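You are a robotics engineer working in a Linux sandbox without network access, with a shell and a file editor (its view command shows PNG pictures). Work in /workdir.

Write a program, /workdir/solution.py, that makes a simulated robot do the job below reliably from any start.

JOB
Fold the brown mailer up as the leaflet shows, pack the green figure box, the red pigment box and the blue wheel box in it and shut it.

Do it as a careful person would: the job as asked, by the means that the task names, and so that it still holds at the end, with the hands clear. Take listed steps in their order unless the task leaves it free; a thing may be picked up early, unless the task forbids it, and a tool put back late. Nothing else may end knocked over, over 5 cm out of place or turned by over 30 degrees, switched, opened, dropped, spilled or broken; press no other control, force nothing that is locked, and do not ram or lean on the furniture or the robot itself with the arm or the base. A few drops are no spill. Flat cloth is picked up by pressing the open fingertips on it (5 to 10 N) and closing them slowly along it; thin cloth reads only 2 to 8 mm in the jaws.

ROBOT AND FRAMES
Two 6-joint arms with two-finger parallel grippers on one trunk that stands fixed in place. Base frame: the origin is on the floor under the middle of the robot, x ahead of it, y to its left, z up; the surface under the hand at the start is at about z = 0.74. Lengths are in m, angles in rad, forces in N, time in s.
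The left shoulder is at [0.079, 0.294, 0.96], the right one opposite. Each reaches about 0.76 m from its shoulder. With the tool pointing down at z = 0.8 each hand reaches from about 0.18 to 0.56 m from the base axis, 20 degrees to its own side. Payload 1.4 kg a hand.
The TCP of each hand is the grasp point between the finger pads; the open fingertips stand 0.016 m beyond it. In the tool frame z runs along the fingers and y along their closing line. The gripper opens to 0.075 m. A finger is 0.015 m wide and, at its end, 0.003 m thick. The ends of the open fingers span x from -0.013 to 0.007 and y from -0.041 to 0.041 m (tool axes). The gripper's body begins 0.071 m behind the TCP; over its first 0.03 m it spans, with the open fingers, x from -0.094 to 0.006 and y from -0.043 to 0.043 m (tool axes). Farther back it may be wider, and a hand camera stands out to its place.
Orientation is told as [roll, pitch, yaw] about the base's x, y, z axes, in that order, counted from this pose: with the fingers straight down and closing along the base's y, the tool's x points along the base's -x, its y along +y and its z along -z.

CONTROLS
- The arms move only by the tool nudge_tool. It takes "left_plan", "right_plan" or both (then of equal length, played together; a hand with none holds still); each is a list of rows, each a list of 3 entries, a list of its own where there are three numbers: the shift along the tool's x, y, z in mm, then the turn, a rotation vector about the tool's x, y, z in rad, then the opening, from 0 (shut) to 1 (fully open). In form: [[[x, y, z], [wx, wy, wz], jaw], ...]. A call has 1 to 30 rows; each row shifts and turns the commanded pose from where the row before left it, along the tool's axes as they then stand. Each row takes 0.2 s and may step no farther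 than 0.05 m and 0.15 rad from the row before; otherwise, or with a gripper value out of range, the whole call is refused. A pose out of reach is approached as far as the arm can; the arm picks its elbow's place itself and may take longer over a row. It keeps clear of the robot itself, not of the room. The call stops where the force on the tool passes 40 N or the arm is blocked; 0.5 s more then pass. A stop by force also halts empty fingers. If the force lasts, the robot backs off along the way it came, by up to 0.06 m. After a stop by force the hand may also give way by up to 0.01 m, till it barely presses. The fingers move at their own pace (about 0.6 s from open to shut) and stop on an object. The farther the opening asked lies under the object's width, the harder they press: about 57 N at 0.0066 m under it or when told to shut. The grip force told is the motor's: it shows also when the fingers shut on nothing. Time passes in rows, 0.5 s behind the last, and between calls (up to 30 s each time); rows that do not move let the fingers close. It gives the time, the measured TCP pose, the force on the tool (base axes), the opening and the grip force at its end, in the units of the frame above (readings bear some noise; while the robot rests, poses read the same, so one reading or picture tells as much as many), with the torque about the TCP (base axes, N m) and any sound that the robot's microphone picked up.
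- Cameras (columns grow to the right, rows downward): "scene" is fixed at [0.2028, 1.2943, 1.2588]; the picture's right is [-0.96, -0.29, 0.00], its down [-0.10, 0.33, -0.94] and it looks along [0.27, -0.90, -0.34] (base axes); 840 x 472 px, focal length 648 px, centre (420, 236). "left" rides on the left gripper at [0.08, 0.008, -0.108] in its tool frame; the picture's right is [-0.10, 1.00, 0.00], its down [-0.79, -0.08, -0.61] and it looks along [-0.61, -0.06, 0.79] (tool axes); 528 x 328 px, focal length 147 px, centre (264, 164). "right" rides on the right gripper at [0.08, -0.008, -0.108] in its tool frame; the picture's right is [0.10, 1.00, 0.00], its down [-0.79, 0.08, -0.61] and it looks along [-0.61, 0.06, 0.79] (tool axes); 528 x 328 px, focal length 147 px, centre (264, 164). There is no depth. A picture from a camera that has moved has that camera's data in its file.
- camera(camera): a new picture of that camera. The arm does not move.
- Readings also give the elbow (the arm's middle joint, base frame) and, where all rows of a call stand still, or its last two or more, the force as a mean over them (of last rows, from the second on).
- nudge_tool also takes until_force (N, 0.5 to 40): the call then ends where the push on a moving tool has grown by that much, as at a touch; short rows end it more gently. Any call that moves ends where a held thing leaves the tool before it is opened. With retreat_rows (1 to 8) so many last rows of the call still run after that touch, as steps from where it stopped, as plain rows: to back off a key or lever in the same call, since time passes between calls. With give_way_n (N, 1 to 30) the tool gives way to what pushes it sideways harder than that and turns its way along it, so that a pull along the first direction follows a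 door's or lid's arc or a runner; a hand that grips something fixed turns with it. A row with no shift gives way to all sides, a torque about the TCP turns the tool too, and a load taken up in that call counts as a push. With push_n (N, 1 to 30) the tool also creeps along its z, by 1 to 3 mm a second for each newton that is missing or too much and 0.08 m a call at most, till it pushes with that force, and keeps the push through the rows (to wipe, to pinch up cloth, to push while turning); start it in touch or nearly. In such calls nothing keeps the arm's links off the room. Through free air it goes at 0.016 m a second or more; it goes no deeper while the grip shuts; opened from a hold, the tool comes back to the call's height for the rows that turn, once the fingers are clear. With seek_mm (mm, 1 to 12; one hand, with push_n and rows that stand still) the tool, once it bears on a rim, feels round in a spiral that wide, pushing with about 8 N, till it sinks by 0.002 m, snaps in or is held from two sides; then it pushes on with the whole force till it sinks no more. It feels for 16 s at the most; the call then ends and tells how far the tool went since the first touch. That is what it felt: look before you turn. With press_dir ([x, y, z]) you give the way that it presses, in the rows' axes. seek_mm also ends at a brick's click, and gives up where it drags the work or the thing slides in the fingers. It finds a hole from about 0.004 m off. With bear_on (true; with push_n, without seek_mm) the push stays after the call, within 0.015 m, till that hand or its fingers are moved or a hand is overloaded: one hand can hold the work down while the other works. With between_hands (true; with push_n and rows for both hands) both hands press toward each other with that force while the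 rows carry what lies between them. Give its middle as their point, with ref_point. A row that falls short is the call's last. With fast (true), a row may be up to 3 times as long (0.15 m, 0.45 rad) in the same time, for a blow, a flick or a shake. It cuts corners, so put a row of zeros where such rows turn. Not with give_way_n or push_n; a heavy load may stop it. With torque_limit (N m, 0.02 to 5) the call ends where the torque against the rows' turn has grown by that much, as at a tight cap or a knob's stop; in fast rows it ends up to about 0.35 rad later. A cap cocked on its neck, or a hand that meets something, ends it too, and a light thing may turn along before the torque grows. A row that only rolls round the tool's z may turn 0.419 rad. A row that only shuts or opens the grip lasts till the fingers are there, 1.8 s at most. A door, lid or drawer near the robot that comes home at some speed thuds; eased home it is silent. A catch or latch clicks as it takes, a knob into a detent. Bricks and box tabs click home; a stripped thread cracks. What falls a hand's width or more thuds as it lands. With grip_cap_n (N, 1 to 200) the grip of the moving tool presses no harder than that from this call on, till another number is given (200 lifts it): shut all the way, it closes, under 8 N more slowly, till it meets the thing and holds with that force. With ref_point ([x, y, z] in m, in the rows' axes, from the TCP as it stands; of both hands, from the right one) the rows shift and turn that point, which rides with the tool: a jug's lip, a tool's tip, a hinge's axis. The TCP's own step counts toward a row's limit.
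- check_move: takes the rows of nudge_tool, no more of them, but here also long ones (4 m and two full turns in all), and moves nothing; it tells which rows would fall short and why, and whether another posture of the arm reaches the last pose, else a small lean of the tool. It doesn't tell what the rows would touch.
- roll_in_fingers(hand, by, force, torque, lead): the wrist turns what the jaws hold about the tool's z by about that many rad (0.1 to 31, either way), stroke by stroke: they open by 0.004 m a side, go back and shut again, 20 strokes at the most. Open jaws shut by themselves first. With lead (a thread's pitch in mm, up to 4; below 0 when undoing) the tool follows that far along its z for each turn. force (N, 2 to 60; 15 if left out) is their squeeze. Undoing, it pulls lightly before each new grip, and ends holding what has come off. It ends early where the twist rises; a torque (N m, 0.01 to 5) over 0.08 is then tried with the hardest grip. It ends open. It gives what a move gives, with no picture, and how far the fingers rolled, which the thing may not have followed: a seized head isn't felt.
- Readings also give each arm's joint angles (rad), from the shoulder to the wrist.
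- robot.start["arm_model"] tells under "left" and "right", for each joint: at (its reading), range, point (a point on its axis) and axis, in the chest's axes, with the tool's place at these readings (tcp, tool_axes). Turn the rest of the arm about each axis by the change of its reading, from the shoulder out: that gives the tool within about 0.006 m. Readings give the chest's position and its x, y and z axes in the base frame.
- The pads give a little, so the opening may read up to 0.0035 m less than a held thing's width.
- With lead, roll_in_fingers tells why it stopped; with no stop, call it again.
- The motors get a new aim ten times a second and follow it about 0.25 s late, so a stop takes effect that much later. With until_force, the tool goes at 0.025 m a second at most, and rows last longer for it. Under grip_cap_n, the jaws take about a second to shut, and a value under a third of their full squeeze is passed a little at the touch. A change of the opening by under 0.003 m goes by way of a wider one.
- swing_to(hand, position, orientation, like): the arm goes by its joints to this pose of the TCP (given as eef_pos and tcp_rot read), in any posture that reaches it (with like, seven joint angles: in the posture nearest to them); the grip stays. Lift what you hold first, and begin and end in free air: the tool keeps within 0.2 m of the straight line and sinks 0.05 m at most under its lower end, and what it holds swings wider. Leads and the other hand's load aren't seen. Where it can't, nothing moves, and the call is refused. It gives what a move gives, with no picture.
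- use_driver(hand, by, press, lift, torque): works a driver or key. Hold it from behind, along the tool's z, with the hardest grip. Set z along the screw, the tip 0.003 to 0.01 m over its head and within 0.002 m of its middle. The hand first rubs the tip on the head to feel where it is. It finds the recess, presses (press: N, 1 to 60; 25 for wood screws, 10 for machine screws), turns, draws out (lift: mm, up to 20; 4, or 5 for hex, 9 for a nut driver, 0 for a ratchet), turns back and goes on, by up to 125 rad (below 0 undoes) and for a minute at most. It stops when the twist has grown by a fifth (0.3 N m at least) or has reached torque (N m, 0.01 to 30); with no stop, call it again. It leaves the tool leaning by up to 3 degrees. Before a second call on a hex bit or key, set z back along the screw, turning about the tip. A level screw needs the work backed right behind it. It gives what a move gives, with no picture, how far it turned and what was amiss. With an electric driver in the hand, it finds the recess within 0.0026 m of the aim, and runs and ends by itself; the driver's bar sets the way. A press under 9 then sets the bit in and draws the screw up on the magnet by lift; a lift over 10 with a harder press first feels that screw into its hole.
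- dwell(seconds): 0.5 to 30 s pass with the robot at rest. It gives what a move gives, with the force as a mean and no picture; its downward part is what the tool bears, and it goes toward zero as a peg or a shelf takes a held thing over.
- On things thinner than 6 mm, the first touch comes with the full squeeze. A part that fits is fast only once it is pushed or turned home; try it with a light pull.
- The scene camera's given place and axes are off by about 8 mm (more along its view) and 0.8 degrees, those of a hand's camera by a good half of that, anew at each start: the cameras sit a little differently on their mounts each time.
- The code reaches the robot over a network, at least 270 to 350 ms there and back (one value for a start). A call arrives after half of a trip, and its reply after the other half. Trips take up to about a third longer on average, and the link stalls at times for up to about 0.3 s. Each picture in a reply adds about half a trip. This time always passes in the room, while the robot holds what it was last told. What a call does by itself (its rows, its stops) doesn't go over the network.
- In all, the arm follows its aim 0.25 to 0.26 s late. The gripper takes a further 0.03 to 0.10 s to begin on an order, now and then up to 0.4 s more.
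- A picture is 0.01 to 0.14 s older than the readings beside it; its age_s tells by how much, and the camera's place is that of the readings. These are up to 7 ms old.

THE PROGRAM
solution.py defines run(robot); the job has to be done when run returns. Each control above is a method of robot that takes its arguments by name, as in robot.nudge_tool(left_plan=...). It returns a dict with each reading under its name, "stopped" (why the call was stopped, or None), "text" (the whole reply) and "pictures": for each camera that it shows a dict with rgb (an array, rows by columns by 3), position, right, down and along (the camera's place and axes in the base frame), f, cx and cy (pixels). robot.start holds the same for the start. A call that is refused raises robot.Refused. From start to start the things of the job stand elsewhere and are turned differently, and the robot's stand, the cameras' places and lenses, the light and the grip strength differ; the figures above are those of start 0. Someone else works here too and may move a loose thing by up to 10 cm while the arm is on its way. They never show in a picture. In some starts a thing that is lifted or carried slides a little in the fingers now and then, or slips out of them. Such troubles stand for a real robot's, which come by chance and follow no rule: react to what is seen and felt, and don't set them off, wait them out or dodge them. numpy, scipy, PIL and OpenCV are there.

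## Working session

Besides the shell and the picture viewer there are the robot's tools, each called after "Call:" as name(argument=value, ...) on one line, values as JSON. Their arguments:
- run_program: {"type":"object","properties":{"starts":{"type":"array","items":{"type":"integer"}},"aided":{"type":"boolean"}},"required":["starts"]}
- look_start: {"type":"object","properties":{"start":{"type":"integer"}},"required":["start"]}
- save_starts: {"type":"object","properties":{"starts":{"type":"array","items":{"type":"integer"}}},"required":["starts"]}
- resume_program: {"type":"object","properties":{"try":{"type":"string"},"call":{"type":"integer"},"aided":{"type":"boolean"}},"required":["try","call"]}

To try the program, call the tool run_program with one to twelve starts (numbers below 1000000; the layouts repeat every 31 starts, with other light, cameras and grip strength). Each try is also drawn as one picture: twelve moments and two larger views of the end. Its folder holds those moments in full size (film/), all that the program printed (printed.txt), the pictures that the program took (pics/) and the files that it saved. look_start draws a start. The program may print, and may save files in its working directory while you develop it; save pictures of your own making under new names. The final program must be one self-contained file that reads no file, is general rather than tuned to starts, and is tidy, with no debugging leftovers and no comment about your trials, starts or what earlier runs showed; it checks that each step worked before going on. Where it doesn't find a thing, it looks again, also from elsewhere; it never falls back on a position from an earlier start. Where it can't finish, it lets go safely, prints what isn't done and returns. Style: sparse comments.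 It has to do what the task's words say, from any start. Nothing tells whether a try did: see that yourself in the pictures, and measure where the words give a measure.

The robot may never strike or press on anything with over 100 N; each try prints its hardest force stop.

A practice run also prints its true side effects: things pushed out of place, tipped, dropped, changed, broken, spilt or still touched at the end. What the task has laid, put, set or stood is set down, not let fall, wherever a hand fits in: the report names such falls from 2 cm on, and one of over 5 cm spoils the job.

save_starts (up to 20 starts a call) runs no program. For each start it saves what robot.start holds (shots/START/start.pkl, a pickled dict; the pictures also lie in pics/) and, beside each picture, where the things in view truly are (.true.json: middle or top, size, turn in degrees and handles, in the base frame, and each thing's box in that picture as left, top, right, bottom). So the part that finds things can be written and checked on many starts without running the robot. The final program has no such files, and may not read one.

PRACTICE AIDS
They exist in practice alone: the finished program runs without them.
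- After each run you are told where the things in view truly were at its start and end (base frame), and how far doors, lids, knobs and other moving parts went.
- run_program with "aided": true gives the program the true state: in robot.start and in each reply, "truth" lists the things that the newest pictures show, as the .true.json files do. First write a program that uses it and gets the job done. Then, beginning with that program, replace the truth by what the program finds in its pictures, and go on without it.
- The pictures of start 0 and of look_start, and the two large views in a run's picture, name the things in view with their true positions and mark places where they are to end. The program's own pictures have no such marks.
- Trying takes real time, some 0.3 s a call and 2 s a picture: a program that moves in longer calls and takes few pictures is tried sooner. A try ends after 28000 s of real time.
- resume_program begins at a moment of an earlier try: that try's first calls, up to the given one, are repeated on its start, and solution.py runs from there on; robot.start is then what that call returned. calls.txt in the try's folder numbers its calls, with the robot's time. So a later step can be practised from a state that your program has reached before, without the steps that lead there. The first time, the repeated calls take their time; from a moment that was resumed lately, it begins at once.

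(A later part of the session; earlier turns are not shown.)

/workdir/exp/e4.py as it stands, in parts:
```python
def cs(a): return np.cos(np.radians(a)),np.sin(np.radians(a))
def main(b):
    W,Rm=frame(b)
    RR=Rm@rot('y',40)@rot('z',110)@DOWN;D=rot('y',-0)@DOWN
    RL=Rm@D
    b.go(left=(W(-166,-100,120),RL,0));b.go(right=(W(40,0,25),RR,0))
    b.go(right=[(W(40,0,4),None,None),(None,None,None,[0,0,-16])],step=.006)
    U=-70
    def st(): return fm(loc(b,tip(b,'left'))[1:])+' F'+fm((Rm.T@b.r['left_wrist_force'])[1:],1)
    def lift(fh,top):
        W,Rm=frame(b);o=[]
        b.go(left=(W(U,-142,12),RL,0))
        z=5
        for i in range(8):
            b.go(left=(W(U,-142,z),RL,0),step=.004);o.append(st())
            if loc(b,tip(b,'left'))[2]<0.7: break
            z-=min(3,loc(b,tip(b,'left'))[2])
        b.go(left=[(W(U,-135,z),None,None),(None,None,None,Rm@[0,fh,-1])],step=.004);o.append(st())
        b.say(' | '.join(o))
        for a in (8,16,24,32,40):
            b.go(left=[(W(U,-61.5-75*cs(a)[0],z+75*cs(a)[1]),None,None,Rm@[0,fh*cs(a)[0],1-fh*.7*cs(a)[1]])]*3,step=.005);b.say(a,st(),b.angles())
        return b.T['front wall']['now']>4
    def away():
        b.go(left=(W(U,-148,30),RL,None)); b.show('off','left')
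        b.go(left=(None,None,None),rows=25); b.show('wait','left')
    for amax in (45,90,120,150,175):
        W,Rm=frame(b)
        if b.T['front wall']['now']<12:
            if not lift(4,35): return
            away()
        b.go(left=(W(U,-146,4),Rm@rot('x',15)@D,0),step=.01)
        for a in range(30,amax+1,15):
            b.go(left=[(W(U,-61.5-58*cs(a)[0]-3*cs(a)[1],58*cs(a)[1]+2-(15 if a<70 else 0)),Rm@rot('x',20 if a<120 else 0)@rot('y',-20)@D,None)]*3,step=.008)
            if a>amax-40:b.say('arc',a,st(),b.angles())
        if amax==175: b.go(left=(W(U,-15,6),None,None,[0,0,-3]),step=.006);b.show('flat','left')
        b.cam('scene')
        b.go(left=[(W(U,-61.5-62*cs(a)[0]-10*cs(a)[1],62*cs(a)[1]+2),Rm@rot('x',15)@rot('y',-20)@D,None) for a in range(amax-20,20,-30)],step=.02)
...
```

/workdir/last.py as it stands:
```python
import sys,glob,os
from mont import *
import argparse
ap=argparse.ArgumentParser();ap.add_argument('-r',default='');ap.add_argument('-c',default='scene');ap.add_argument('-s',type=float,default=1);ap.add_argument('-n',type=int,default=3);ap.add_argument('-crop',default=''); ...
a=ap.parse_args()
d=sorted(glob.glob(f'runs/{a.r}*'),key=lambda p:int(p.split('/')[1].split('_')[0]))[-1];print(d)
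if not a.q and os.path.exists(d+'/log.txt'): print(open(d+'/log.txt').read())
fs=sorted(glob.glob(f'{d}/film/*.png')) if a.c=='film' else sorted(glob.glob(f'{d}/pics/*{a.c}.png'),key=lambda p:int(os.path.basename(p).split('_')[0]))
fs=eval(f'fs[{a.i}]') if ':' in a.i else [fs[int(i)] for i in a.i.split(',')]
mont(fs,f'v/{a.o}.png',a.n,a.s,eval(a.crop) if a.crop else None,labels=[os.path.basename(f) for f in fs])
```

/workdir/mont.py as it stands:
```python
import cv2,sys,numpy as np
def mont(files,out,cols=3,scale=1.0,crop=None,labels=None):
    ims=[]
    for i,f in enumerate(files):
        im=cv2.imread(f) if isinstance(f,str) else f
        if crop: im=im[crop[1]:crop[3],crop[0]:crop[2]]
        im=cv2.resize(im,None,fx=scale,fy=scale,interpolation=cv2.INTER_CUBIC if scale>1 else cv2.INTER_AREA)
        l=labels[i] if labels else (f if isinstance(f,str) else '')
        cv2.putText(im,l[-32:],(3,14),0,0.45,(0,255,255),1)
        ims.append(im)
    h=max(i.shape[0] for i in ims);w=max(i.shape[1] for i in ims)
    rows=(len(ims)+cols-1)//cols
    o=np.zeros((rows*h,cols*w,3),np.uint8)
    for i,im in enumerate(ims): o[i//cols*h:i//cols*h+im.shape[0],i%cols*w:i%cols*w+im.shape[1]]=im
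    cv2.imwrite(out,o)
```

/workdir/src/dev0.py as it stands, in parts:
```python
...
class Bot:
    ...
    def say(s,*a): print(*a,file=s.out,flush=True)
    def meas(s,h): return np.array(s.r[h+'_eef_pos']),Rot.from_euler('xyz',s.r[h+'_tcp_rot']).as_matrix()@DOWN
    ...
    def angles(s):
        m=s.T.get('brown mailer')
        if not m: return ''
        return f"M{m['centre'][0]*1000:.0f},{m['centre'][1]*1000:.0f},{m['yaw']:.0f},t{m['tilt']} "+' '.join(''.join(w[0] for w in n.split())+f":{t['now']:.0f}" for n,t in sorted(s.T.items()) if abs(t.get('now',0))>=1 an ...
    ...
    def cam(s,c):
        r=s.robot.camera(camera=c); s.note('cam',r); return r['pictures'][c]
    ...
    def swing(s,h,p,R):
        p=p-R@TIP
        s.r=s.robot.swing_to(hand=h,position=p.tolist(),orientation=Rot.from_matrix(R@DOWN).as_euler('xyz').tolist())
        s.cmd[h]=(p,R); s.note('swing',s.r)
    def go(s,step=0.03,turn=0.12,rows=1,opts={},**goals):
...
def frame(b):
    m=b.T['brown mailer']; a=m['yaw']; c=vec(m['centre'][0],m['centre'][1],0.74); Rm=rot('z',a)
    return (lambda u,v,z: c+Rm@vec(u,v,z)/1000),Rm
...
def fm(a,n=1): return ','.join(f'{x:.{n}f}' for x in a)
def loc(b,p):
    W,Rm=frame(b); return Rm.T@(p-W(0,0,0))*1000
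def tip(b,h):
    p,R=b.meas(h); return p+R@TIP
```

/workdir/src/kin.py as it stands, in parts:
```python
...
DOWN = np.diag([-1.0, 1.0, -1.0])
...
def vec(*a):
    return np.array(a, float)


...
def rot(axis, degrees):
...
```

Call:
run_program(starts=[26], aided=true)

```text
start 26: the program ran to its end; ended at 25 s after 12 calls; force stops 0; side effects: mailer is still touched; picture: runs/013_start26/film.png
truly, at the start (base frame, m): brown mailer middle [0.42, 0.134, 0.741], turned -91.0 degrees; green figure box middle [0.544, -0.091, 0.748], turned -75.0 degrees; brown mailer inside top [0.424, 0.134, 0.743], turned -91.0 degrees; red pigment box middle [0.266, -0.082, 0.748], turned -80.0 degrees; blue wheel box middle [0.561, -0.29, 0.748], turned -114.0 degrees; brown mailer right inner wall middle [0.417, -0.085, 0.741], turned to 0.0 degrees (shut 90.0, open 0.0); brown mailer front wall middle [0.322, 0.135, 0.741], turned to 0.0 degrees (shut 90.0, open 0.0); brown mailer right wall top middle [0.418, -0.046, 0.741], turned to 0.0 degrees (shut 90.0, open 0.0); brown mailer right outer wall middle [0.418, -0.006, 0.741], turned to 0.0 degrees (shut 90.0, open 0.0); brown mailer right front ear middle [0.322, 0.007, 0.741], turned to -0.0 degrees (shut 90.0, open 0.0); brown mailer left front ear middle [0.325, 0.263, 0.741], turned to -0.0 degrees (shut 90.0, open 0.0); brown mailer left outer wall middle [0.422, 0.274, 0.741], turned to 0.0 degrees (shut 90.0, open 0.0); brown mailer right back ear middle [0.515, 0.005, 0.741], turned to 0.0 degrees (shut 90.0, open 0.0); brown mailer back wall middle [0.518, 0.133, 0.741], turned to -0.0 degrees (shut 90.0, open 0.0); brown mailer left wall top middle [0.422, 0.314, 0.741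], turned to 0.0 degrees (shut 90.0, open 0.0); brown mailer left back ear middle [0.518, 0.26, 0.741], turned to 0.0 degrees (shut 90.0, open 0.0)
truly, at the end (base frame, m): brown mailer middle [0.42, 0.134, 0.741], turned -91.0 degrees; green figure box middle [0.544, -0.091, 0.748], turned -75.0 degrees; brown mailer inside top [0.424, 0.134, 0.743], turned -91.0 degrees; red pigment box middle [0.266, -0.082, 0.748], turned -80.0 degrees; blue wheel box middle [0.561, -0.29, 0.748], turned -114.0 degrees; brown mailer right outer wall middle [0.418, -0.006, 0.742], turned to 0.0 degrees (shut 90.0, open 0.0); brown mailer front wall middle [0.322, 0.135, 0.742], turned to 0.8 degrees (shut 90.0, open 0.0); brown mailer left front ear middle [0.325, 0.263, 0.742], turned to 0.0 degrees (shut 90.0, open 0.0); brown mailer back wall middle [0.518, 0.132, 0.741], turned to 0.0 degrees (shut 90.0, open 0.0); brown mailer right back ear middle [0.515, 0.005, 0.741], turned to 0.0 degrees (shut 90.0, open 0.0); brown mailer right front ear middle [0.322, 0.007, 0.742], turned to 0.0 degrees (shut 90.0, open 0.0); brown mailer right wall top middle [0.418, -0.046, 0.742], turned to -0.0 degrees (shut 90.0, open 0.0); brown mailer left outer wall middle [0.422, 0.274, 0.741], turned to 0.0 degrees (shut 90.0, open 0.0); brown mailer right inner wall middle [0.417, -0.085, 0.742], turned to -0.0 degrees (shut 90.0, open 0.0); brown mailer left wall top middle [0.423, 0.314, 0.742], turned to -0.0 degrees (shut 90.0, open 0.0); brown mailer lid middle [0.615, 0.131, 0.742], turned to -0.0 degrees (shut 90.0, open 0.0)
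truly, parts that move: brown mailer right inner wall turns from 90 (shut) to 0 (open) degrees: 0 at the start, 0 to 0 on the way, -0 at the end; brown mailer front wall turns from 90 (shut) to 0 (open) degrees: 0 at the start, 0 to 0.8 on the way, 0.8 at the end; brown mailer right wall top turns from 90 (shut) to 0 (open) degrees: 0 at the start, 0 to 0 on the way, -0 at the end; brown mailer right outer wall turns from 90 (shut) to 0 (open) degrees: 0 at the start, 0 to 0.1 on the way, 0 at the end; brown mailer right front ear turns from 90 (shut) to 0 (open) degrees: -0 at the start, -0 to -0 on the way, 0 at the end; brown mailer left front ear turns from 90 (shut) to 0 (open) degrees: -0 at the start, -0 to -0 on the way, 0 at the end; brown mailer left outer wall turns from 90 (shut) to 0 (open) degrees: 0 at the start, 0 to 0 on the way, 0 at the end; brown mailer right back ear turns from 90 (shut) to 0 (open) degrees: 0 at the start, 0 to 0 on the way, 0 at the end
```

```bash
cd /workdir; python3 last.py -c scene -i 0: -s 1 -n 3 -crop 250,100,700,450
```

```text
runs/013_start26
-145.0,2.2 F0.1,0.6 | -145.6,0.1 F0.1,0.4 | -133.8,2.1 F-5.3,-0.2
8 -111.1,19.9 F0.6,-0.1 M420,134,-91,t0 
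16 -106.9,28.9 F0.6,0.2 M420,134,-91,t0 
24 -105.7,38.7 F-0.4,-0.3 M420,134,-91,t0 
32 -102.2,48.3 F-0.6,-0.2 M420,134,-91,t0 
40 -98.6,55.4 F-0.2,-0.5 M420,134,-91,t0 
```

```bash
cd /workdir; python3 - <<'E'
s=open('exp/e4.py').read()
a=s.index("        b.go(left=[(W(U,-135,z)");e=s.index("        return b.T['front wall']")
s=s[:a]+'''        if mode==0: b.go(left=[(W(U,-135,z),None,None),(None,None,None,Rm@[0,fh,0]),(None,None,None,Rm@[0,fh,0])],step=.002,rows=4,opts=dict(push_n=2))
        else:
            b.go(left=[(W(U,-135,z),None,None),(None,None,None,Rm@[0,2,-1])],step=.004);o.append(st())
            b.go(left=[(None,None,None,Rm@[0,2,-5]),(None,None,None,Rm@[0,fh+2,-4])],step=.004)
        o.append(st())
        b.say(mode,' | '.join(o))
        for a in (4,8,16,24,32,40):
            b.go(left=[(W(U,-61.5-75*cs(a)[0],z+75*cs(a)[1]),None,None,Rm@[0,fh*cs(a)[0],0.5-fh*.7*cs(a)[1]])]*3,step=.003);b.say(a,st(),b.angles())
            if a>=8 and b.T['front wall']['now']<2: b.go(left=(W(U,-142,40),RL,0));b.swing('left',W(U,-142,40),RL); b.play['left']*=0; return False
'''+s[e:]
s=s.replace("def lift(fh,top)","def lift(fh,mode)").replace("if not lift(4,35): return","if not any(lift(5,m) for m in (0,1,0,1)): return")
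open('exp/e4.py','w').write(s)
E
cat src/kin.py src/dev0.py exp/e4.py > solution.py
```

```text
(no output)
```

Call:
run_program(starts=[26], aided=true)

```text
start 26: the program ran to its end; ended at 63 s after 40 calls; force stops 0; side effects: mailer is still touched; picture: runs/014_start26/film.png
truly, at the start (base frame, m): brown mailer middle [0.42, 0.134, 0.741], turned -91.0 degrees; green figure box middle [0.544, -0.091, 0.748], turned -75.0 degrees; brown mailer inside top [0.424, 0.134, 0.743], turned -91.0 degrees; red pigment box middle [0.266, -0.082, 0.748], turned -80.0 degrees; blue wheel box middle [0.561, -0.29, 0.748], turned -114.0 degrees; brown mailer right inner wall middle [0.417, -0.085, 0.741], turned to 0.0 degrees (shut 90.0, open 0.0); brown mailer front wall middle [0.322, 0.135, 0.741], turned to 0.0 degrees (shut 90.0, open 0.0); brown mailer right wall top middle [0.418, -0.046, 0.741], turned to 0.0 degrees (shut 90.0, open 0.0); brown mailer right outer wall middle [0.418, -0.006, 0.741], turned to 0.0 degrees (shut 90.0, open 0.0); brown mailer right front ear middle [0.322, 0.007, 0.741], turned to -0.0 degrees (shut 90.0, open 0.0); brown mailer left front ear middle [0.325, 0.263, 0.741], turned to -0.0 degrees (shut 90.0, open 0.0); brown mailer left outer wall middle [0.422, 0.274, 0.741], turned to 0.0 degrees (shut 90.0, open 0.0); brown mailer right back ear middle [0.515, 0.005, 0.741], turned to 0.0 degrees (shut 90.0, open 0.0); brown mailer back wall middle [0.518, 0.133, 0.741], turned to -0.0 degrees (shut 90.0, open 0.0); brown mailer left wall top middle [0.422, 0.314, 0.741], turned to 0.0 degrees (shut 90.0, open 0.0); brown mailer left back ear middle [0.518, 0.26, 0.741], turned to 0.0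 degrees (shut 90.0, open 0.0)
truly, at the end (base frame, m): brown mailer middle [0.42, 0.134, 0.741], turned -91.0 degrees; green figure box middle [0.544, -0.091, 0.748], turned -75.0 degrees; brown mailer inside top [0.424, 0.134, 0.743], turned -91.0 degrees; red pigment box middle [0.266, -0.082, 0.748], turned -80.0 degrees; blue wheel box middle [0.561, -0.29, 0.748], turned -114.0 degrees; brown mailer right outer wall middle [0.418, -0.006, 0.741], turned to 0.0 degrees (shut 90.0, open 0.0); brown mailer left front ear middle [0.326, 0.263, 0.742], turned to 0.0 degrees (shut 90.0, open 0.0); brown mailer front wall middle [0.323, 0.135, 0.742], turned to 0.1 degrees (shut 90.0, open 0.0); brown mailer back wall middle [0.518, 0.132, 0.741], turned to 0.0 degrees (shut 90.0, open 0.0); brown mailer right back ear middle [0.515, 0.005, 0.742], turned to 0.0 degrees (shut 90.0, open 0.0); brown mailer right front ear middle [0.322, 0.008, 0.742], turned to 0.0 degrees (shut 90.0, open 0.0); brown mailer right wall top middle [0.418, -0.046, 0.742], turned to -0.0 degrees (shut 90.0, open 0.0); brown mailer right inner wall middle [0.417, -0.085, 0.742], turned to -0.0 degrees (shut 90.0, open 0.0); brown mailer left outer wall middle [0.422, 0.274, 0.742], turned to 0.0 degrees (shut 90.0, open 0.0); brown mailer left wall top middle [0.423, 0.314, 0.742], turned to -0.0 degrees (shut 90.0, open 0.0); brown mailer lid middle [0.615, 0.131, 0.742], turned to -0.0 degrees (shut 90.0, open 0.0)
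truly, parts that move: brown mailer right inner wall turns from 90 (shut) to 0 (open) degrees: 0 at the start, 0 to 0 on the way, -0 at the end; brown mailer front wall turns from 90 (shut) to 0 (open) degrees: 0 at the start, 0 to 7 on the way, 0.1 at the end; brown mailer right wall top turns from 90 (shut) to 0 (open) degrees: 0 at the start, 0 to 0 on the way, -0 at the end; brown mailer right outer wall turns from 90 (shut) to 0 (open) degrees: 0 at the start, 0 to 0 on the way, 0 at the end; brown mailer right front ear turns from 90 (shut) to 0 (open) degrees: -0 at the start, -0 to -0 on the way, 0 at the end; brown mailer left front ear turns from 90 (shut) to 0 (open) degrees: -0 at the start, -0 to -0 on the way, 0 at the end; brown mailer left outer wall turns from 90 (shut) to 0 (open) degrees: 0 at the start, 0 to 0 on the way, 0 at the end; brown mailer right back ear turns from 90 (shut) to 0 (open) degrees: 0 at the start, 0 to 0 on the way, 0 at the end
```

```bash
cd /workdir; python3 last.py -c scene -i 0: -s 1 -n 3 -crop 250,100,700,450
```

```text
runs/014_start26
0 -144.9,2.4 F0.1,0.5 | -145.2,0.1 F0.1,0.5 | -133.6,0.2 F-5.4,2.1
4 -133.4,4.3 F-2.4,-1.0 M420,134,-91,t0 fw:3
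8 -133.0,7.2 F-2.8,-1.2 M420,134,-91,t0 fw:6
16 -101.2,24.2 F0.1,-0.5 M420,134,-91,t0 
1 -145.5,2.4 F0.4,0.4 | -145.9,0.5 F0.4,0.8 | -134.2,0.7 F-2.6,0.1 | -132.8,0.8 F-5.7,2.5
4 -133.0,7.9 F-3.4,-2.3 M420,134,-91,t0 fw:6
8 -104.0,20.3 F-0.1,-1.0 M420,134,-91,t0 
0 -145.9,4.0 F-0.3,0.5 | -146.3,0.9 F-0.5,1.0 | -146.4,-0.1 F-0.2,2.9 | -133.6,0.1 F-5.2,2.3
4 -133.1,4.9 F-3.0,-1.5 M420,134,-91,t0 fw:4
8 -132.6,9.3 F-3.4,-1.6 M420,134,-91,t0 fw:7
16 -100.7,26.5 F-0.5,-1.6 M420,134,-91,t0 
1 -143.3,3.1 F0.2,0.9 | -143.8,0.2 F0.3,0.9 | -134.0,1.2 F-3.0,1.1 | -132.8,0.8 F-6.7,1.8
4 -132.6,9.4 F-3.5,-1.7 M420,134,-91,t0 fw:6
8 -103.3,22.5 F0.6,-0.2 M420,134,-91,t0 
```

```bash
cd /workdir; python3 - <<'E'
s=open('exp/e4.py').read()
s=s.replace("any(lift(5,m) for m in (0,1,0,1))","any(lift(m,0) for m in (9,13,17))").replace("0.5-fh*.7*cs(a)[1]","2-fh*.9*cs(a)[1]").replace("[0,0,-16]","[0,0,-22]").replace("z+75*cs(a)[1]),None,","z+75*cs(a)[1]),Rm@rot('x',-min(a,16)*.6)@D,")
open('exp/e4.py','w').write(s)
E
cat src/kin.py src/dev0.py exp/e4.py > solution.py
```

```text
(no output)
```

Call:
run_program(starts=[26], aided=true)

```text
start 26: the program ran to its end; ended at 56 s after 31 calls; force stops 0; side effects: mailer is still touched; picture: runs/015_start26/film.png
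truly, at the start (base frame, m): brown mailer middle [0.42, 0.134, 0.741], turned -91.0 degrees; green figure box middle [0.544, -0.091, 0.748], turned -75.0 degrees; brown mailer inside top [0.424, 0.134, 0.743], turned -91.0 degrees; red pigment box middle [0.266, -0.082, 0.748], turned -80.0 degrees; blue wheel box middle [0.561, -0.29, 0.748], turned -114.0 degrees; brown mailer right inner wall middle [0.417, -0.085, 0.741], turned to 0.0 degrees (shut 90.0, open 0.0); brown mailer front wall middle [0.322, 0.135, 0.741], turned to 0.0 degrees (shut 90.0, open 0.0); brown mailer right wall top middle [0.418, -0.046, 0.741], turned to 0.0 degrees (shut 90.0, open 0.0); brown mailer right outer wall middle [0.418, -0.006, 0.741], turned to 0.0 degrees (shut 90.0, open 0.0); brown mailer right front ear middle [0.322, 0.007, 0.741], turned to -0.0 degrees (shut 90.0, open 0.0); brown mailer left front ear middle [0.325, 0.263, 0.741], turned to -0.0 degrees (shut 90.0, open 0.0); brown mailer left outer wall middle [0.422, 0.274, 0.741], turned to 0.0 degrees (shut 90.0, open 0.0); brown mailer right back ear middle [0.515, 0.005, 0.741], turned to 0.0 degrees (shut 90.0, open 0.0); brown mailer back wall middle [0.518, 0.133, 0.741], turned to -0.0 degrees (shut 90.0, open 0.0); brown mailer left wall top middle [0.422, 0.314, 0.741], turned to 0.0 degrees (shut 90.0, open 0.0); brown mailer left back ear middle [0.518, 0.26, 0.741], turned to 0.0 degrees (shut 90.0, open 0.0)
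truly, at the end (base frame, m): brown mailer middle [0.449, 0.129, 0.741], turned -103.0 degrees; green figure box middle [0.546, -0.097, 0.748], turned -74.0 degrees; brown mailer inside top [0.453, 0.128, 0.743], turned -103.0 degrees; red pigment box middle [0.266, -0.082, 0.748], turned -80.0 degrees; blue wheel box middle [0.561, -0.29, 0.748], turned -114.0 degrees; brown mailer right outer wall middle [0.419, -0.008, 0.742], turned to 0.5 degrees (shut 90.0, open 0.0); brown mailer front wall middle [0.354, 0.15, 0.742], turned to 0.4 degrees (shut 90.0, open 0.0); brown mailer back wall middle [0.545, 0.107, 0.741], turned to 0.0 degrees (shut 90.0, open 0.0); brown mailer left front ear middle [0.383, 0.274, 0.742], turned to 0.0 degrees (shut 90.0, open 0.0); brown mailer right back ear middle [0.516, -0.017, 0.742], turned to 0.9 degrees (shut 90.0, open 0.0); brown mailer right front ear middle [0.327, 0.025, 0.742], turned to 0.0 degrees (shut 90.0, open 0.0); brown mailer right wall top middle [0.41, -0.047, 0.742], turned to -0.3 degrees (shut 90.0, open 0.0); brown mailer right inner wall middle [0.401, -0.085, 0.742], turned to -0.3 degrees (shut 90.0, open 0.0); brown mailer left outer wall middle [0.48, 0.265, 0.742], turned to 0.2 degrees (shut 90.0, open 0.0); brown mailer lid middle [0.639, 0.086, 0.742], turned to 0.0 degrees (shut 90.0, open 0.0); brown mailer right lid wing middle [0.613, -0.03, 0.742], turned to 0.0 degrees (shut 90.0, open 0.0)
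truly, parts that move: brown mailer right inner wall turns from 90 (shut) to 0 (open) degrees: 0 at the start, -0.3 to 0 on the way, -0.3 at the end; brown mailer front wall turns from 90 (shut) to 0 (open) degrees: 0 at the start, 0 to 13.7 on the way, 0.4 at the end; brown mailer right wall top turns from 90 (shut) to 0 (open) degrees: 0 at the start, -0.3 to 0 on the way, -0.3 at the end; brown mailer right outer wall turns from 90 (shut) to 0 (open) degrees: 0 at the start, 0 to 0.5 on the way, 0.5 at the end; brown mailer right front ear turns from 90 (shut) to 0 (open) degrees: -0 at the start, -0 to -0 on the way, 0 at the end; brown mailer left front ear turns from 90 (shut) to 0 (open) degrees: -0 at the start, -0 to -0 on the way, 0 at the end; brown mailer left outer wall turns from 90 (shut) to 0 (open) degrees: 0 at the start, 0 to 0.2 on the way, 0.2 at the end; brown mailer right back ear turns from 90 (shut) to 0 (open) degrees: 0 at the start, 0 to 0.9 on the way, 0.9 at the end
```

```bash
cd /workdir; python3 last.py -c scene -i 0: -s 1 -n 3 -crop 250,100,700,450
```

```text
runs/015_start26
0 -145.0,1.9 F-0.0,0.6 | -145.6,0.6 F0.2,0.7 | -131.9,0.5 F-8.3,2.3
4 -131.7,5.1 F-6.9,0.7 M422,134,-91,t0 fw:3
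8 -132.4,9.5 F-6.4,-0.5 M422,134,-92,t0 fw:7
16 -78.7,24.5 F0.6,0.3 M423,134,-92,t0 
0 -143.8,2.9 F0.7,0.7 | -143.9,0.1 F0.3,1.6 | -131.5,2.0 F-8.9,0.5
4 -131.2,6.8 F-8.5,-0.8 M431,133,-95,t0 fw:4
8 -130.1,12.6 F-8.1,-0.4 M431,133,-95,t0 fw:9
16 -130.7,18.8 F-8.4,-1.2 M432,133,-96,t0 fw:14
24 -58.0,42.9 F1.2,-0.2 M432,133,-96,t0 
0 -141.3,5.6 F-0.6,0.3 | -142.2,1.8 F-0.4,0.4 | -143.9,-0.1 F-0.3,1.9 | -31.7,41.8 F0.6,0.5
4 -33.6,42.8 F0.6,-0.3 M449,129,-103,t0 
8 -32.9,47.3 F-0.7,0.2 M449,129,-103,t0 
```

```bash
cd /workdir; cat >> src/dev0.py <<'E'
def cs(a): return np.cos(np.radians(a)),np.sin(np.radians(a))
def resync(b,h):
    b.swing(h,b.aim[h][0],b.aim[h][1]); b.play[h]*=0
def land(b,h,P,R,jaw,o=np.zeros(3)):
    b.go(**{h:(P+o+vec(0,0,.012),R,jaw)}); z=5
    for i in range(8):
        b.go(**{h:(P+o+vec(0,0,z/1000),R,jaw)},step=.004)
        zz=loc(b,tip(b,h)-b.meas(h)[1]@R.T@o)[2]
        if zz<0.7 or b.r[h+'_wrist_force'][2]>2: break
        z-=min(3,zz)
    return z
E
cat > exp/e5.py <<'E'
def main(b):
    W,Rm=frame(b)
    RR=Rm@rot('y',25)@rot('z',110)@DOWN;D=rot('z',70)@DOWN;D=rot('z',90)@DOWN
    RL=Rm@D
    def hold(u,v):
        b.go(right=[(b.aim['right'][0]+vec(0,0,.02),None,0),(W(u,v,25),RR,0)])
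        b.go(right=[(W(u,v,4),None,None),(None,None,None,[0,0,-14])],step=.006)
    def st(o=np.zeros(3)): return fm(loc(b,tip(b,'left')-o)[::2])+' F'+fm((Rm.T@b.r['left_wrist_force'])[::2],1)+' '+b.angles()
    b.go(left=(W(-266,0,80),RL,0)); hold(60,0)
    for tilt in (68,):
        W,Rm=frame(b);R=Rm@rot('y',-tilt)@D;o=-R[:,1]*.0375
        z=land(b,'left',W(-266,0,1),R,1,o);b.cam('left')
        for fh in (3,6,10):
            b.go(left=[(W(-255,0,z+1)+o,None,None,b.aim['left'][3]),(None,None,None,Rm@[fh,0,0])],step=.002,rows=4,opts=dict(push_n=2,press_dir=(R.T@[0,0,-1]).tolist()));b.say('wedge',fh,st(o))
        for zz in (5,12,25):
            b.go(left=[(W(-255,0,z+zz)+o,None,None,Rm@[7,0,0])],step=.003);b.say('up',st(o))
        b.cam('left')
        b.go(left=[(W(-285,0,30)+o,None,None)]);b.say('off',st(o))
    b.go(left=(W(-200,-90,60),RL,0));resync(b,'left');hold(60,-90);b.cam('left')
    V=-92;E='left front ear'
    def away():
        b.go(left=(W(-170,V,30),RL,None)); b.say('off',b.angles())
        b.go(left=(None,None,None),rows=25); b.say('wait',b.angles())
    for amax in (45,90,120,150,175):
        W,Rm=frame(b)
        for k in range(2):
          if b.T[E]['now']<9:
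            resync(b,'left');fh=5
            z=land(b,'left',W(-165,V,0),RL,0)
            b.go(left=[(W(-157,V,z),None,None),(None,None,None,Rm@[fh,0,0])],step=.002,rows=4,opts=dict(push_n=2))
            for a in (10,20,30,40,50):
                b.go(left=[(W(-100-57*cs(a)[0],V,z+57*cs(a)[1]),Rm@rot('y',min(a,30)*.6)@D,None,Rm@[fh*cs(a)[0],0,1-fh*.9*cs(a)[1]])],step=.003);b.say(a,st())
                if b.T[E]['now']<a/2: break
            away()
        b.go(left=(W(-168,V,3),Rm@rot('y',-25)@D,0),step=.01)
        for a in range(30,amax+1,15):
            b.go(left=[(W(-100-42*cs(a)[0]-3*cs(a)[1],V,42*cs(a)[1]+2-(17 if a<50 else 5)),Rm@rot('y',-25 if a<120 else -15)@D,None)]*3,step=.008)
            if a>amax-20 or amax==175:b.say('arc',a,st())
        if amax==175: b.go(left=(W(-60,V,6),None,None,[0,0,-3]),step=.006);b.say('flat',st())
        b.cam('left')
        b.go(left=[(W(-100-50*cs(a)[0]-10*cs(a)[1],V,50*cs(a)[1]+2),Rm@rot('y',-20)@D,None) for a in range(amax-20,20,-30)],step=.02)
        away()
E
cat src/kin.py src/dev0.py exp/e5.py > solution.py
```

```text
(no output)
```

Call:
run_program(starts=[26], aided=true)

```text
start 26: the program ran to its end; ended at 9 s after 3 calls; force stops 0; side effects: mailer is still touched; picture: runs/016_start26/film.png
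truly, at the start (base frame, m): brown mailer middle [0.42, 0.134, 0.741], turned -91.0 degrees; green figure box middle [0.544, -0.091, 0.748], turned -75.0 degrees; brown mailer inside top [0.424, 0.134, 0.743], turned -91.0 degrees; red pigment box middle [0.266, -0.082, 0.748], turned -80.0 degrees; blue wheel box middle [0.561, -0.29, 0.748], turned -114.0 degrees; brown mailer right inner wall middle [0.417, -0.085, 0.741], turned to 0.0 degrees (shut 90.0, open 0.0); brown mailer front wall middle [0.322, 0.135, 0.741], turned to 0.0 degrees (shut 90.0, open 0.0); brown mailer right wall top middle [0.418, -0.046, 0.741], turned to 0.0 degrees (shut 90.0, open 0.0); brown mailer right outer wall middle [0.418, -0.006, 0.741], turned to 0.0 degrees (shut 90.0, open 0.0); brown mailer right front ear middle [0.322, 0.007, 0.741], turned to -0.0 degrees (shut 90.0, open 0.0); brown mailer left front ear middle [0.325, 0.263, 0.741], turned to -0.0 degrees (shut 90.0, open 0.0); brown mailer left outer wall middle [0.422, 0.274, 0.741], turned to 0.0 degrees (shut 90.0, open 0.0); brown mailer right back ear middle [0.515, 0.005, 0.741], turned to 0.0 degrees (shut 90.0, open 0.0); brown mailer back wall middle [0.518, 0.133, 0.741], turned to -0.0 degrees (shut 90.0, open 0.0); brown mailer left wall top middle [0.422, 0.314, 0.741], turned to 0.0 degrees (shut 90.0, open 0.0); brown mailer left back ear middle [0.518, 0.26, 0.741], turned to 0.0 degrees (shut 90.0, open 0.0)
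truly, at the end (base frame, m): brown mailer middle [0.42, 0.134, 0.741], turned -91.0 degrees; green figure box middle [0.544, -0.091, 0.748], turned -75.0 degrees; brown mailer inside top [0.424, 0.134, 0.743], turned -91.0 degrees; red pigment box middle [0.266, -0.082, 0.748], turned -80.0 degrees; blue wheel box middle [0.561, -0.29, 0.748], turned -114.0 degrees; brown mailer right outer wall middle [0.418, -0.006, 0.741], turned to 0.0 degrees (shut 90.0, open 0.0); brown mailer left inner wall middle [0.423, 0.353, 0.742], turned to -0.0 degrees (shut 90.0, open 0.0); brown mailer right wall top middle [0.418, -0.046, 0.742], turned to -0.0 degrees (shut 90.0, open 0.0); brown mailer right back ear middle [0.515, 0.005, 0.741], turned to 0.0 degrees (shut 90.0, open 0.0); brown mailer right front ear middle [0.322, 0.007, 0.741], turned to 0.0 degrees (shut 90.0, open 0.0); brown mailer back wall middle [0.518, 0.133, 0.741], turned to 0.0 degrees (shut 90.0, open 0.0); brown mailer front wall middle [0.322, 0.135, 0.741], turned to 0.0 degrees (shut 90.0, open 0.0); brown mailer left wall top middle [0.422, 0.314, 0.742], turned to -0.0 degrees (shut 90.0, open 0.0); brown mailer right inner wall middle [0.417, -0.085, 0.742], turned to -0.0 degrees (shut 90.0, open 0.0); brown mailer left outer wall middle [0.422, 0.274, 0.741], turned to -0.0 degrees (shut 90.0, open 0.0); brown mailer left back ear middle [0.518, 0.26, 0.742], turned to -0.0 degrees (shut 90.0, open 0.0)
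truly, parts that move: brown mailer right inner wall turns from 90 (shut) to 0 (open) degrees: 0 at the start, 0 to 0 on the way, -0 at the end; brown mailer front wall turns from 90 (shut) to 0 (open) degrees: 0 at the start, 0 to 0 on the way, 0 at the end; brown mailer right wall top turns from 90 (shut) to 0 (open) degrees: 0 at the start, 0 to 0 on the way, -0 at the end; brown mailer right outer wall turns from 90 (shut) to 0 (open) degrees: 0 at the start, 0 to 0 on the way, 0 at the end; brown mailer right front ear turns from 90 (shut) to 0 (open) degrees: -0 at the start, -0 to -0 on the way, 0 at the end; brown mailer left front ear turns from 90 (shut) to 0 (open) degrees: -0 at the start, -0 to -0 on the way, -0 at the end; brown mailer left outer wall turns from 90 (shut) to 0 (open) degrees: 0 at the start, 0 to 0 on the way, -0 at the end; brown mailer right back ear turns from 90 (shut) to 0 (open) degrees: 0 at the start, 0 to 0 on the way, 0 at the end
```

```bash
cd /workdir; python3 last.py -c left -i 1: -s 1.5 -n 4 -crop 130,20,370,220
```

```text
runs/016_start26
IK left [-0.52  1.3   0.79  1.67  0.8  -0.8 ] [0.42444621 0.388723   0.79421552]
Traceback (most recent call last):
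  File "/workdir/last.py", line 10, in <module>
    mont(fs,f'v/{a.o}.png',a.n,a.s,eval(a.crop) if a.crop else None,labels=[os.path.basename(f) for f in fs])
    ~~~~^^^^^^^^^^^^^^^^^^^^^^^^^^^^^^^^^^^^^^^^^^^^^^^^^^^^^^^^^^^^^^^^^^^^^^^^^^^^^^^^^^^^^^^^^^^^^^^^^^^^^
  File "/workdir/mont.py", line 11, in mont
    h=max(i.shape[0] for i in ims);w=max(i.shape[1] for i in ims)
ValueError: max() iterable argument is empty
```

```bash
cd /workdir; python3 - <<'E'
s=open('sim.py').read()
s=s.replace("'osmesa'","'disable'")
a=s.index("        if size not in s.ren");e=s.index("    views=")
s=s[:a]+'''        from scipy.spatial import ConvexHull
        m,d=s.m,s.d
        if not s.ren:
            for g in range(m.ngeom):
                t,z=m.geom_type[g],m.geom_size[g];ring=[(np.cos(a),np.sin(a)) for a in np.arange(10)*np.pi/5]
                if t==6: V=np.array([[x,y,w] for x in(-1,1) for y in(-1,1) for w in(-1,1)])*z
                elif t==7: i=m.geom_dataid[g];V=m.mesh_vert[m.mesh_vertadr[i]:][:m.mesh_vertnum[i]].astype(float)
                else: V=np.array([[x*z[0],y*z[0],w*(z[1] or z[0])] for x,y in ring for w in(-1,1)])
                Fs=[]
                for eq in ConvexHull(V).equations:
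                    if all(eq[:3]@f[0]<.9995 for f in Fs):
                        P=V[np.abs(V@eq[:3]+eq[3])<4e-4];c=P-P.mean(0);Fs.append((eq[:3],P[np.argsort(np.arctan2(c@np.cross(eq[:3],c[0]),c@c[0]))]))
                s.ren[g]=Fs
        at=d.body('brown mailer').xpos+[0,0,.07] if at is None else np.array(at);C=rot('z',az)@rot('y',-el);C=np.column_stack([-C[:,1],-C[:,2],C[:,0]]);o=at-C[:,2]*dist*2
        w,h=size;f=h*2.6;img=np.full((h,w,3),205,np.uint8);Z=np.zeros((h,w),'f4');U,V=np.meshgrid((np.arange(w)-w/2)/f,(np.arange(h)-h/2)/f)
        for g,Fs in s.ren.items():
            nm=m.body(m.geom_bodyid[g]).name
            if nm in('table','trunk') or nm.endswith(('_1','_upper')): continue
            R=d.geom_xmat[g].reshape(3,3)
            for n,P in Fs:
                nw=R@n;nc=nw@C;Q=(P@R.T+d.geom_xpos[g]-o)@C;k=nc@Q[0]
                if k>=-1e-3 or Q[:,2].min()<.02: continue
                q=Q[:,:2]/Q[:,2:]*f+[w/2,h/2];x0,y0=np.maximum(q.min(0).astype(int)-1,0);x1,y1=np.minimum(q.max(0).astype(int)+2,[w,h])
                if x1<=x0 or y1<=y0: continue
                M=np.zeros((y1-y0,x1-x0),np.uint8);qi=np.int32((q-[x0,y0])*16);cv2.fillConvexPoly(M,qi,1,8,4);cv2.polylines(M,[qi],True,2,1,8,4);sl=np.s_[y0:y1,x0:x1]
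                iz=np.clip((nc[0]*U[sl]+nc[1]*V[sl]+nc[2])/k,1/Q[:,2].max(),1/Q[:,2].min());ok=(M>0)&(iz>Z[sl]);Z[sl][ok]=iz[ok]
                col=m.geom_rgba[g][2::-1]*255*(.75+.25*(nw@[-.3,.45,.84]))*(1.7 if nm[:4] in('left','righ') and ' ' not in nm and 'fore' not in nm else 1)
                img[sl][ok]=col;img[sl][ok&(M==2)]=col*.6
        return img
'''+s[e:]
open('sim.py','w').write(s)
E
python3 dry.py 26 2>&1 | tail -64 | cut -c1-110 | head -24
```

```text
IK left [-0.56  1.32  0.88  1.62  0.65 -0.79] [0.42678787 0.38248553 0.78611053]
 sim 9 real 2
```

View /workdir/v/d.png

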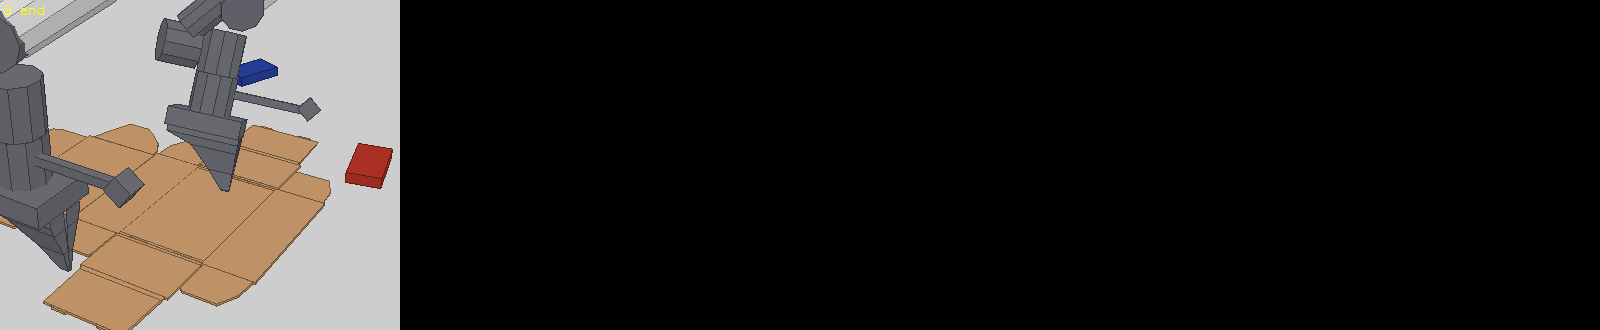

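```bash
cd /workdir; sed -i "s/rot('z',8)@rot('y',-tilt)/rot('z',22)@rot('y',-tilt)/;s/for tilt in (62,):/for tilt in (66,):/" exp/e5.py; sed -i 's/    rows=(len(ims)/    cols=min(cols,len(ims));rows=(len(ims)/' mont.py; cat src/kin.py src/dev0.py exp/e5.py > solution.py; python3 dry.py 26 -t 99 2>&1 | cut -c1-100 | sed -n '1,14p;$p'; grep -c "HIT\|IK" dry/log.txt
```

```text
wedge 3 -255.5,2.1 F-3.7,2.8 M420,134,-91,t0 
wedge 6 -254.9,2.1 F-6.5,1.4 M420,134,-91,t0 
wedge 10 -254.7,2.0 F-8.0,0.3 M420,132,-91,t0 
up -254.7,2.4 F-6.4,0.2 M420,131,-91,t0 
up -254.5,7.0 F-6.6,-0.4 M420,131,-91,t0 liw:2 lwt:2
up -252.9,21.9 F-5.9,-0.1 M420,131,-91,t0 liw:6 low:2 lwt:6
off -289.8,33.1 F0.2,-0.4 M420,131,-91,t0 
10 -157.9,13.1 F-5.6,-0.3 M418,128,-91,t0 lfe:12
20 -135.9,20.9 F-0.8,-0.6 M418,128,-91,t0 
off M418,128,-91,t0 
wait M418,128,-91,t0 
10 -158.0,12.9 F-4.8,-0.9 M418,128,-91,t0 lfe:12
20 -136.4,20.8 F-0.7,-0.5 M419,127,-91,t0 
off M419,127,-91,t0 
 sim 337 real 88
0
```

Call:
run_program(starts=[26], aided=true)

```text
start 26: the program ran to its end; ended at 174 s after 91 calls; force stops 0; side effects: mailer front is still touched; picture: runs/017_start26/film.png
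truly, at the start (base frame, m): brown mailer middle [0.42, 0.134, 0.741], turned -91.0 degrees; green figure box middle [0.544, -0.091, 0.748], turned -75.0 degrees; brown mailer inside top [0.424, 0.134, 0.743], turned -91.0 degrees; red pigment box middle [0.266, -0.082, 0.748], turned -80.0 degrees; blue wheel box middle [0.561, -0.29, 0.748], turned -114.0 degrees; brown mailer right inner wall middle [0.417, -0.085, 0.741], turned to 0.0 degrees (shut 90.0, open 0.0); brown mailer front wall middle [0.322, 0.135, 0.741], turned to 0.0 degrees (shut 90.0, open 0.0); brown mailer right wall top middle [0.418, -0.046, 0.741], turned to 0.0 degrees (shut 90.0, open 0.0); brown mailer right outer wall middle [0.418, -0.006, 0.741], turned to 0.0 degrees (shut 90.0, open 0.0); brown mailer right front ear middle [0.322, 0.007, 0.741], turned to -0.0 degrees (shut 90.0, open 0.0); brown mailer left front ear middle [0.325, 0.263, 0.741], turned to -0.0 degrees (shut 90.0, open 0.0); brown mailer left outer wall middle [0.422, 0.274, 0.741], turned to 0.0 degrees (shut 90.0, open 0.0); brown mailer right back ear middle [0.515, 0.005, 0.741], turned to 0.0 degrees (shut 90.0, open 0.0); brown mailer back wall middle [0.518, 0.133, 0.741], turned to -0.0 degrees (shut 90.0, open 0.0); brown mailer left wall top middle [0.422, 0.314, 0.741], turned to 0.0 degrees (shut 90.0, open 0.0); brown mailer left back ear middle [0.518, 0.26, 0.741], turned to 0.0 degrees (shut 90.0, open 0.0)
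truly, at the end (base frame, m): brown mailer middle [0.42, 0.134, 0.742], turned -91.0 degrees; green figure box middle [0.544, -0.091, 0.748], turned -75.0 degrees; red pigment box middle [0.266, -0.082, 0.748], turned -80.0 degrees; blue wheel box middle [0.561, -0.29, 0.748], turned -114.0 degrees; brown mailer right front ear middle [0.322, 0.007, 0.742], turned to 0.0 degrees (shut 90.0, open 0.0); brown mailer front wall middle [0.322, 0.135, 0.741], turned to 0.0 degrees (shut 90.0, open 0.0); brown mailer left front ear middle [0.325, 0.231, 0.769], turned to 97.9 degrees (shut 90.0, open 0.0); brown mailer left wall top middle [0.422, 0.314, 0.742], turned to -0.0 degrees (shut 90.0, open 0.0); brown mailer left outer wall middle [0.422, 0.274, 0.742], turned to -0.0 degrees (shut 90.0, open 0.0); brown mailer right outer wall middle [0.418, -0.006, 0.742], turned to 0.0 degrees (shut 90.0, open 0.0); brown mailer left inner wall middle [0.423, 0.353, 0.742], turned to -0.0 degrees (shut 90.0, open 0.0); brown mailer right wall top middle [0.417, -0.046, 0.742], turned to -0.0 degrees (shut 90.0, open 0.0); brown mailer right inner wall middle [0.417, -0.085, 0.742], turned to -0.0 degrees (shut 90.0, open 0.0); brown mailer right back ear middle [0.515, 0.005, 0.742], turned to 0.0 degrees (shut 90.0, open 0.0); brown mailer left back ear middle [0.518, 0.26, 0.742], turned to -0.0 degrees (shut 90.0, open 0.0); brown mailer back wall middle [0.518, 0.132, 0.742], turned to -0.0 degrees (shut 90.0, open 0.0)
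truly, parts that move: brown mailer right inner wall turns from 90 (shut) to 0 (open) degrees: 0 at the start, 0 to 0 on the way, -0 at the end; brown mailer front wall turns from 90 (shut) to 0 (open) degrees: 0 at the start, 0 to 0 on the way, 0 at the end; brown mailer right wall top turns from 90 (shut) to 0 (open) degrees: 0 at the start, 0 to 0 on the way, -0 at the end; brown mailer right outer wall turns from 90 (shut) to 0 (open) degrees: 0 at the start, 0 to 0 on the way, 0 at the end; brown mailer right front ear turns from 90 (shut) to 0 (open) degrees: -0 at the start, -0 to -0 on the way, 0 at the end; brown mailer left front ear turns from 90 (shut) to 0 (open) degrees: -0 at the start, -0 to 172 on the way, 97.9 at the end; brown mailer left outer wall turns from 90 (shut) to 0 (open) degrees: 0 at the start, 0 to 0 on the way, -0 at the end; brown mailer right back ear turns from 90 (shut) to 0 (open) degrees: 0 at the start, 0 to 0 on the way, 0 at the end
```

```bash
cd /workdir; python3 last.py -c left -i 1: -s 1.5 -n 4 -crop 130,20,370,220 | sed 's/M4[0-9,-]*,t0//' | head -70
```

```text
runs/017_start26
TXT the left forearm leant on something, up to 12 N
TXT the left forearm leant on something, up to 15 N
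TXT the left forearm leant on something, up to 13 N
TXT the left forearm leant on something, up to 14 N
TXT the left forearm leant on something, up to 15 N
wedge 3 -272.0,19.3 F-0.8,1.9  
TXT the left forearm leant on something, up to 13 N
wedge 6 -270.7,22.1 F0.4,2.3  
TXT the left forearm leant on something, up to 16 N
wedge 10 -260.1,25.2 F-0.5,2.0  
TXT the left forearm leant on something, up to 14 N
up -256.7,23.9 F-0.3,2.3  
TXT the left forearm leant on something, up to 10 N
up -234.1,9.3 F0.6,0.3  
up -233.2,17.8 F-0.9,-0.4  
off -286.5,21.3 F2.2,1.0  
10 -156.2,11.6 F-4.3,-0.2  lfe:12
20 -153.4,22.0 F-3.7,-0.7  lfe:22
30 -149.1,31.1 F-4.8,1.6  lfe:32
40 -130.8,34.3 F-0.2,0.1  lfe:11
off  lfe:11
wait  lfe:11
arc 30 -154.2,1.0 F-5.9,0.9  lfe:10
arc 45 -152.5,9.0 F-7.5,1.7  lfe:18
off  lfe:12
wait  lfe:12
arc 75 -117.7,35.6 F-1.4,0.4  lfe:68
arc 90 -106.5,35.6 F-1.3,0.0  lfe:82
off  lfe:41
wait  lfe:41
arc 105 -94.1,35.3 F-0.5,0.5  lfe:101
arc 120 -86.7,31.8 F-1.4,0.3  lfe:115
off  lfe:60
wait  lfe:60
arc 135 -76.0,24.0 F-1.2,0.3  lfe:137
arc 150 -69.4,14.2 F-1.2,0.2  lfe:156
off  lfe:84
wait  lfe:84
arc 30 -137.1,4.4 F-0.7,-1.1  lfe:84
arc 45 -130.1,12.2 F0.2,-0.6  lfe:84
arc 60 -123.1,31.8 F-0.2,0.0  lfe:84
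arc 75 -114.1,35.4 F-0.8,-0.8  lfe:84
arc 90 -102.9,36.2 F-1.0,-0.4  lfe:88
arc 105 -92.6,34.6 F-0.2,-0.6  lfe:104
arc 120 -84.2,30.3 F-1.2,0.7  lfe:120
arc 135 -76.2,24.4 F-1.3,1.6  lfe:136
arc 150 -69.5,15.6 F-0.8,1.4  lfe:154
arc 165 -64.2,6.1 F-2.0,2.2  lfe:172
flat -64.4,5.7 F-1.9,8.0  lfe:172
off  lfe:98
wait  lfe:98
```

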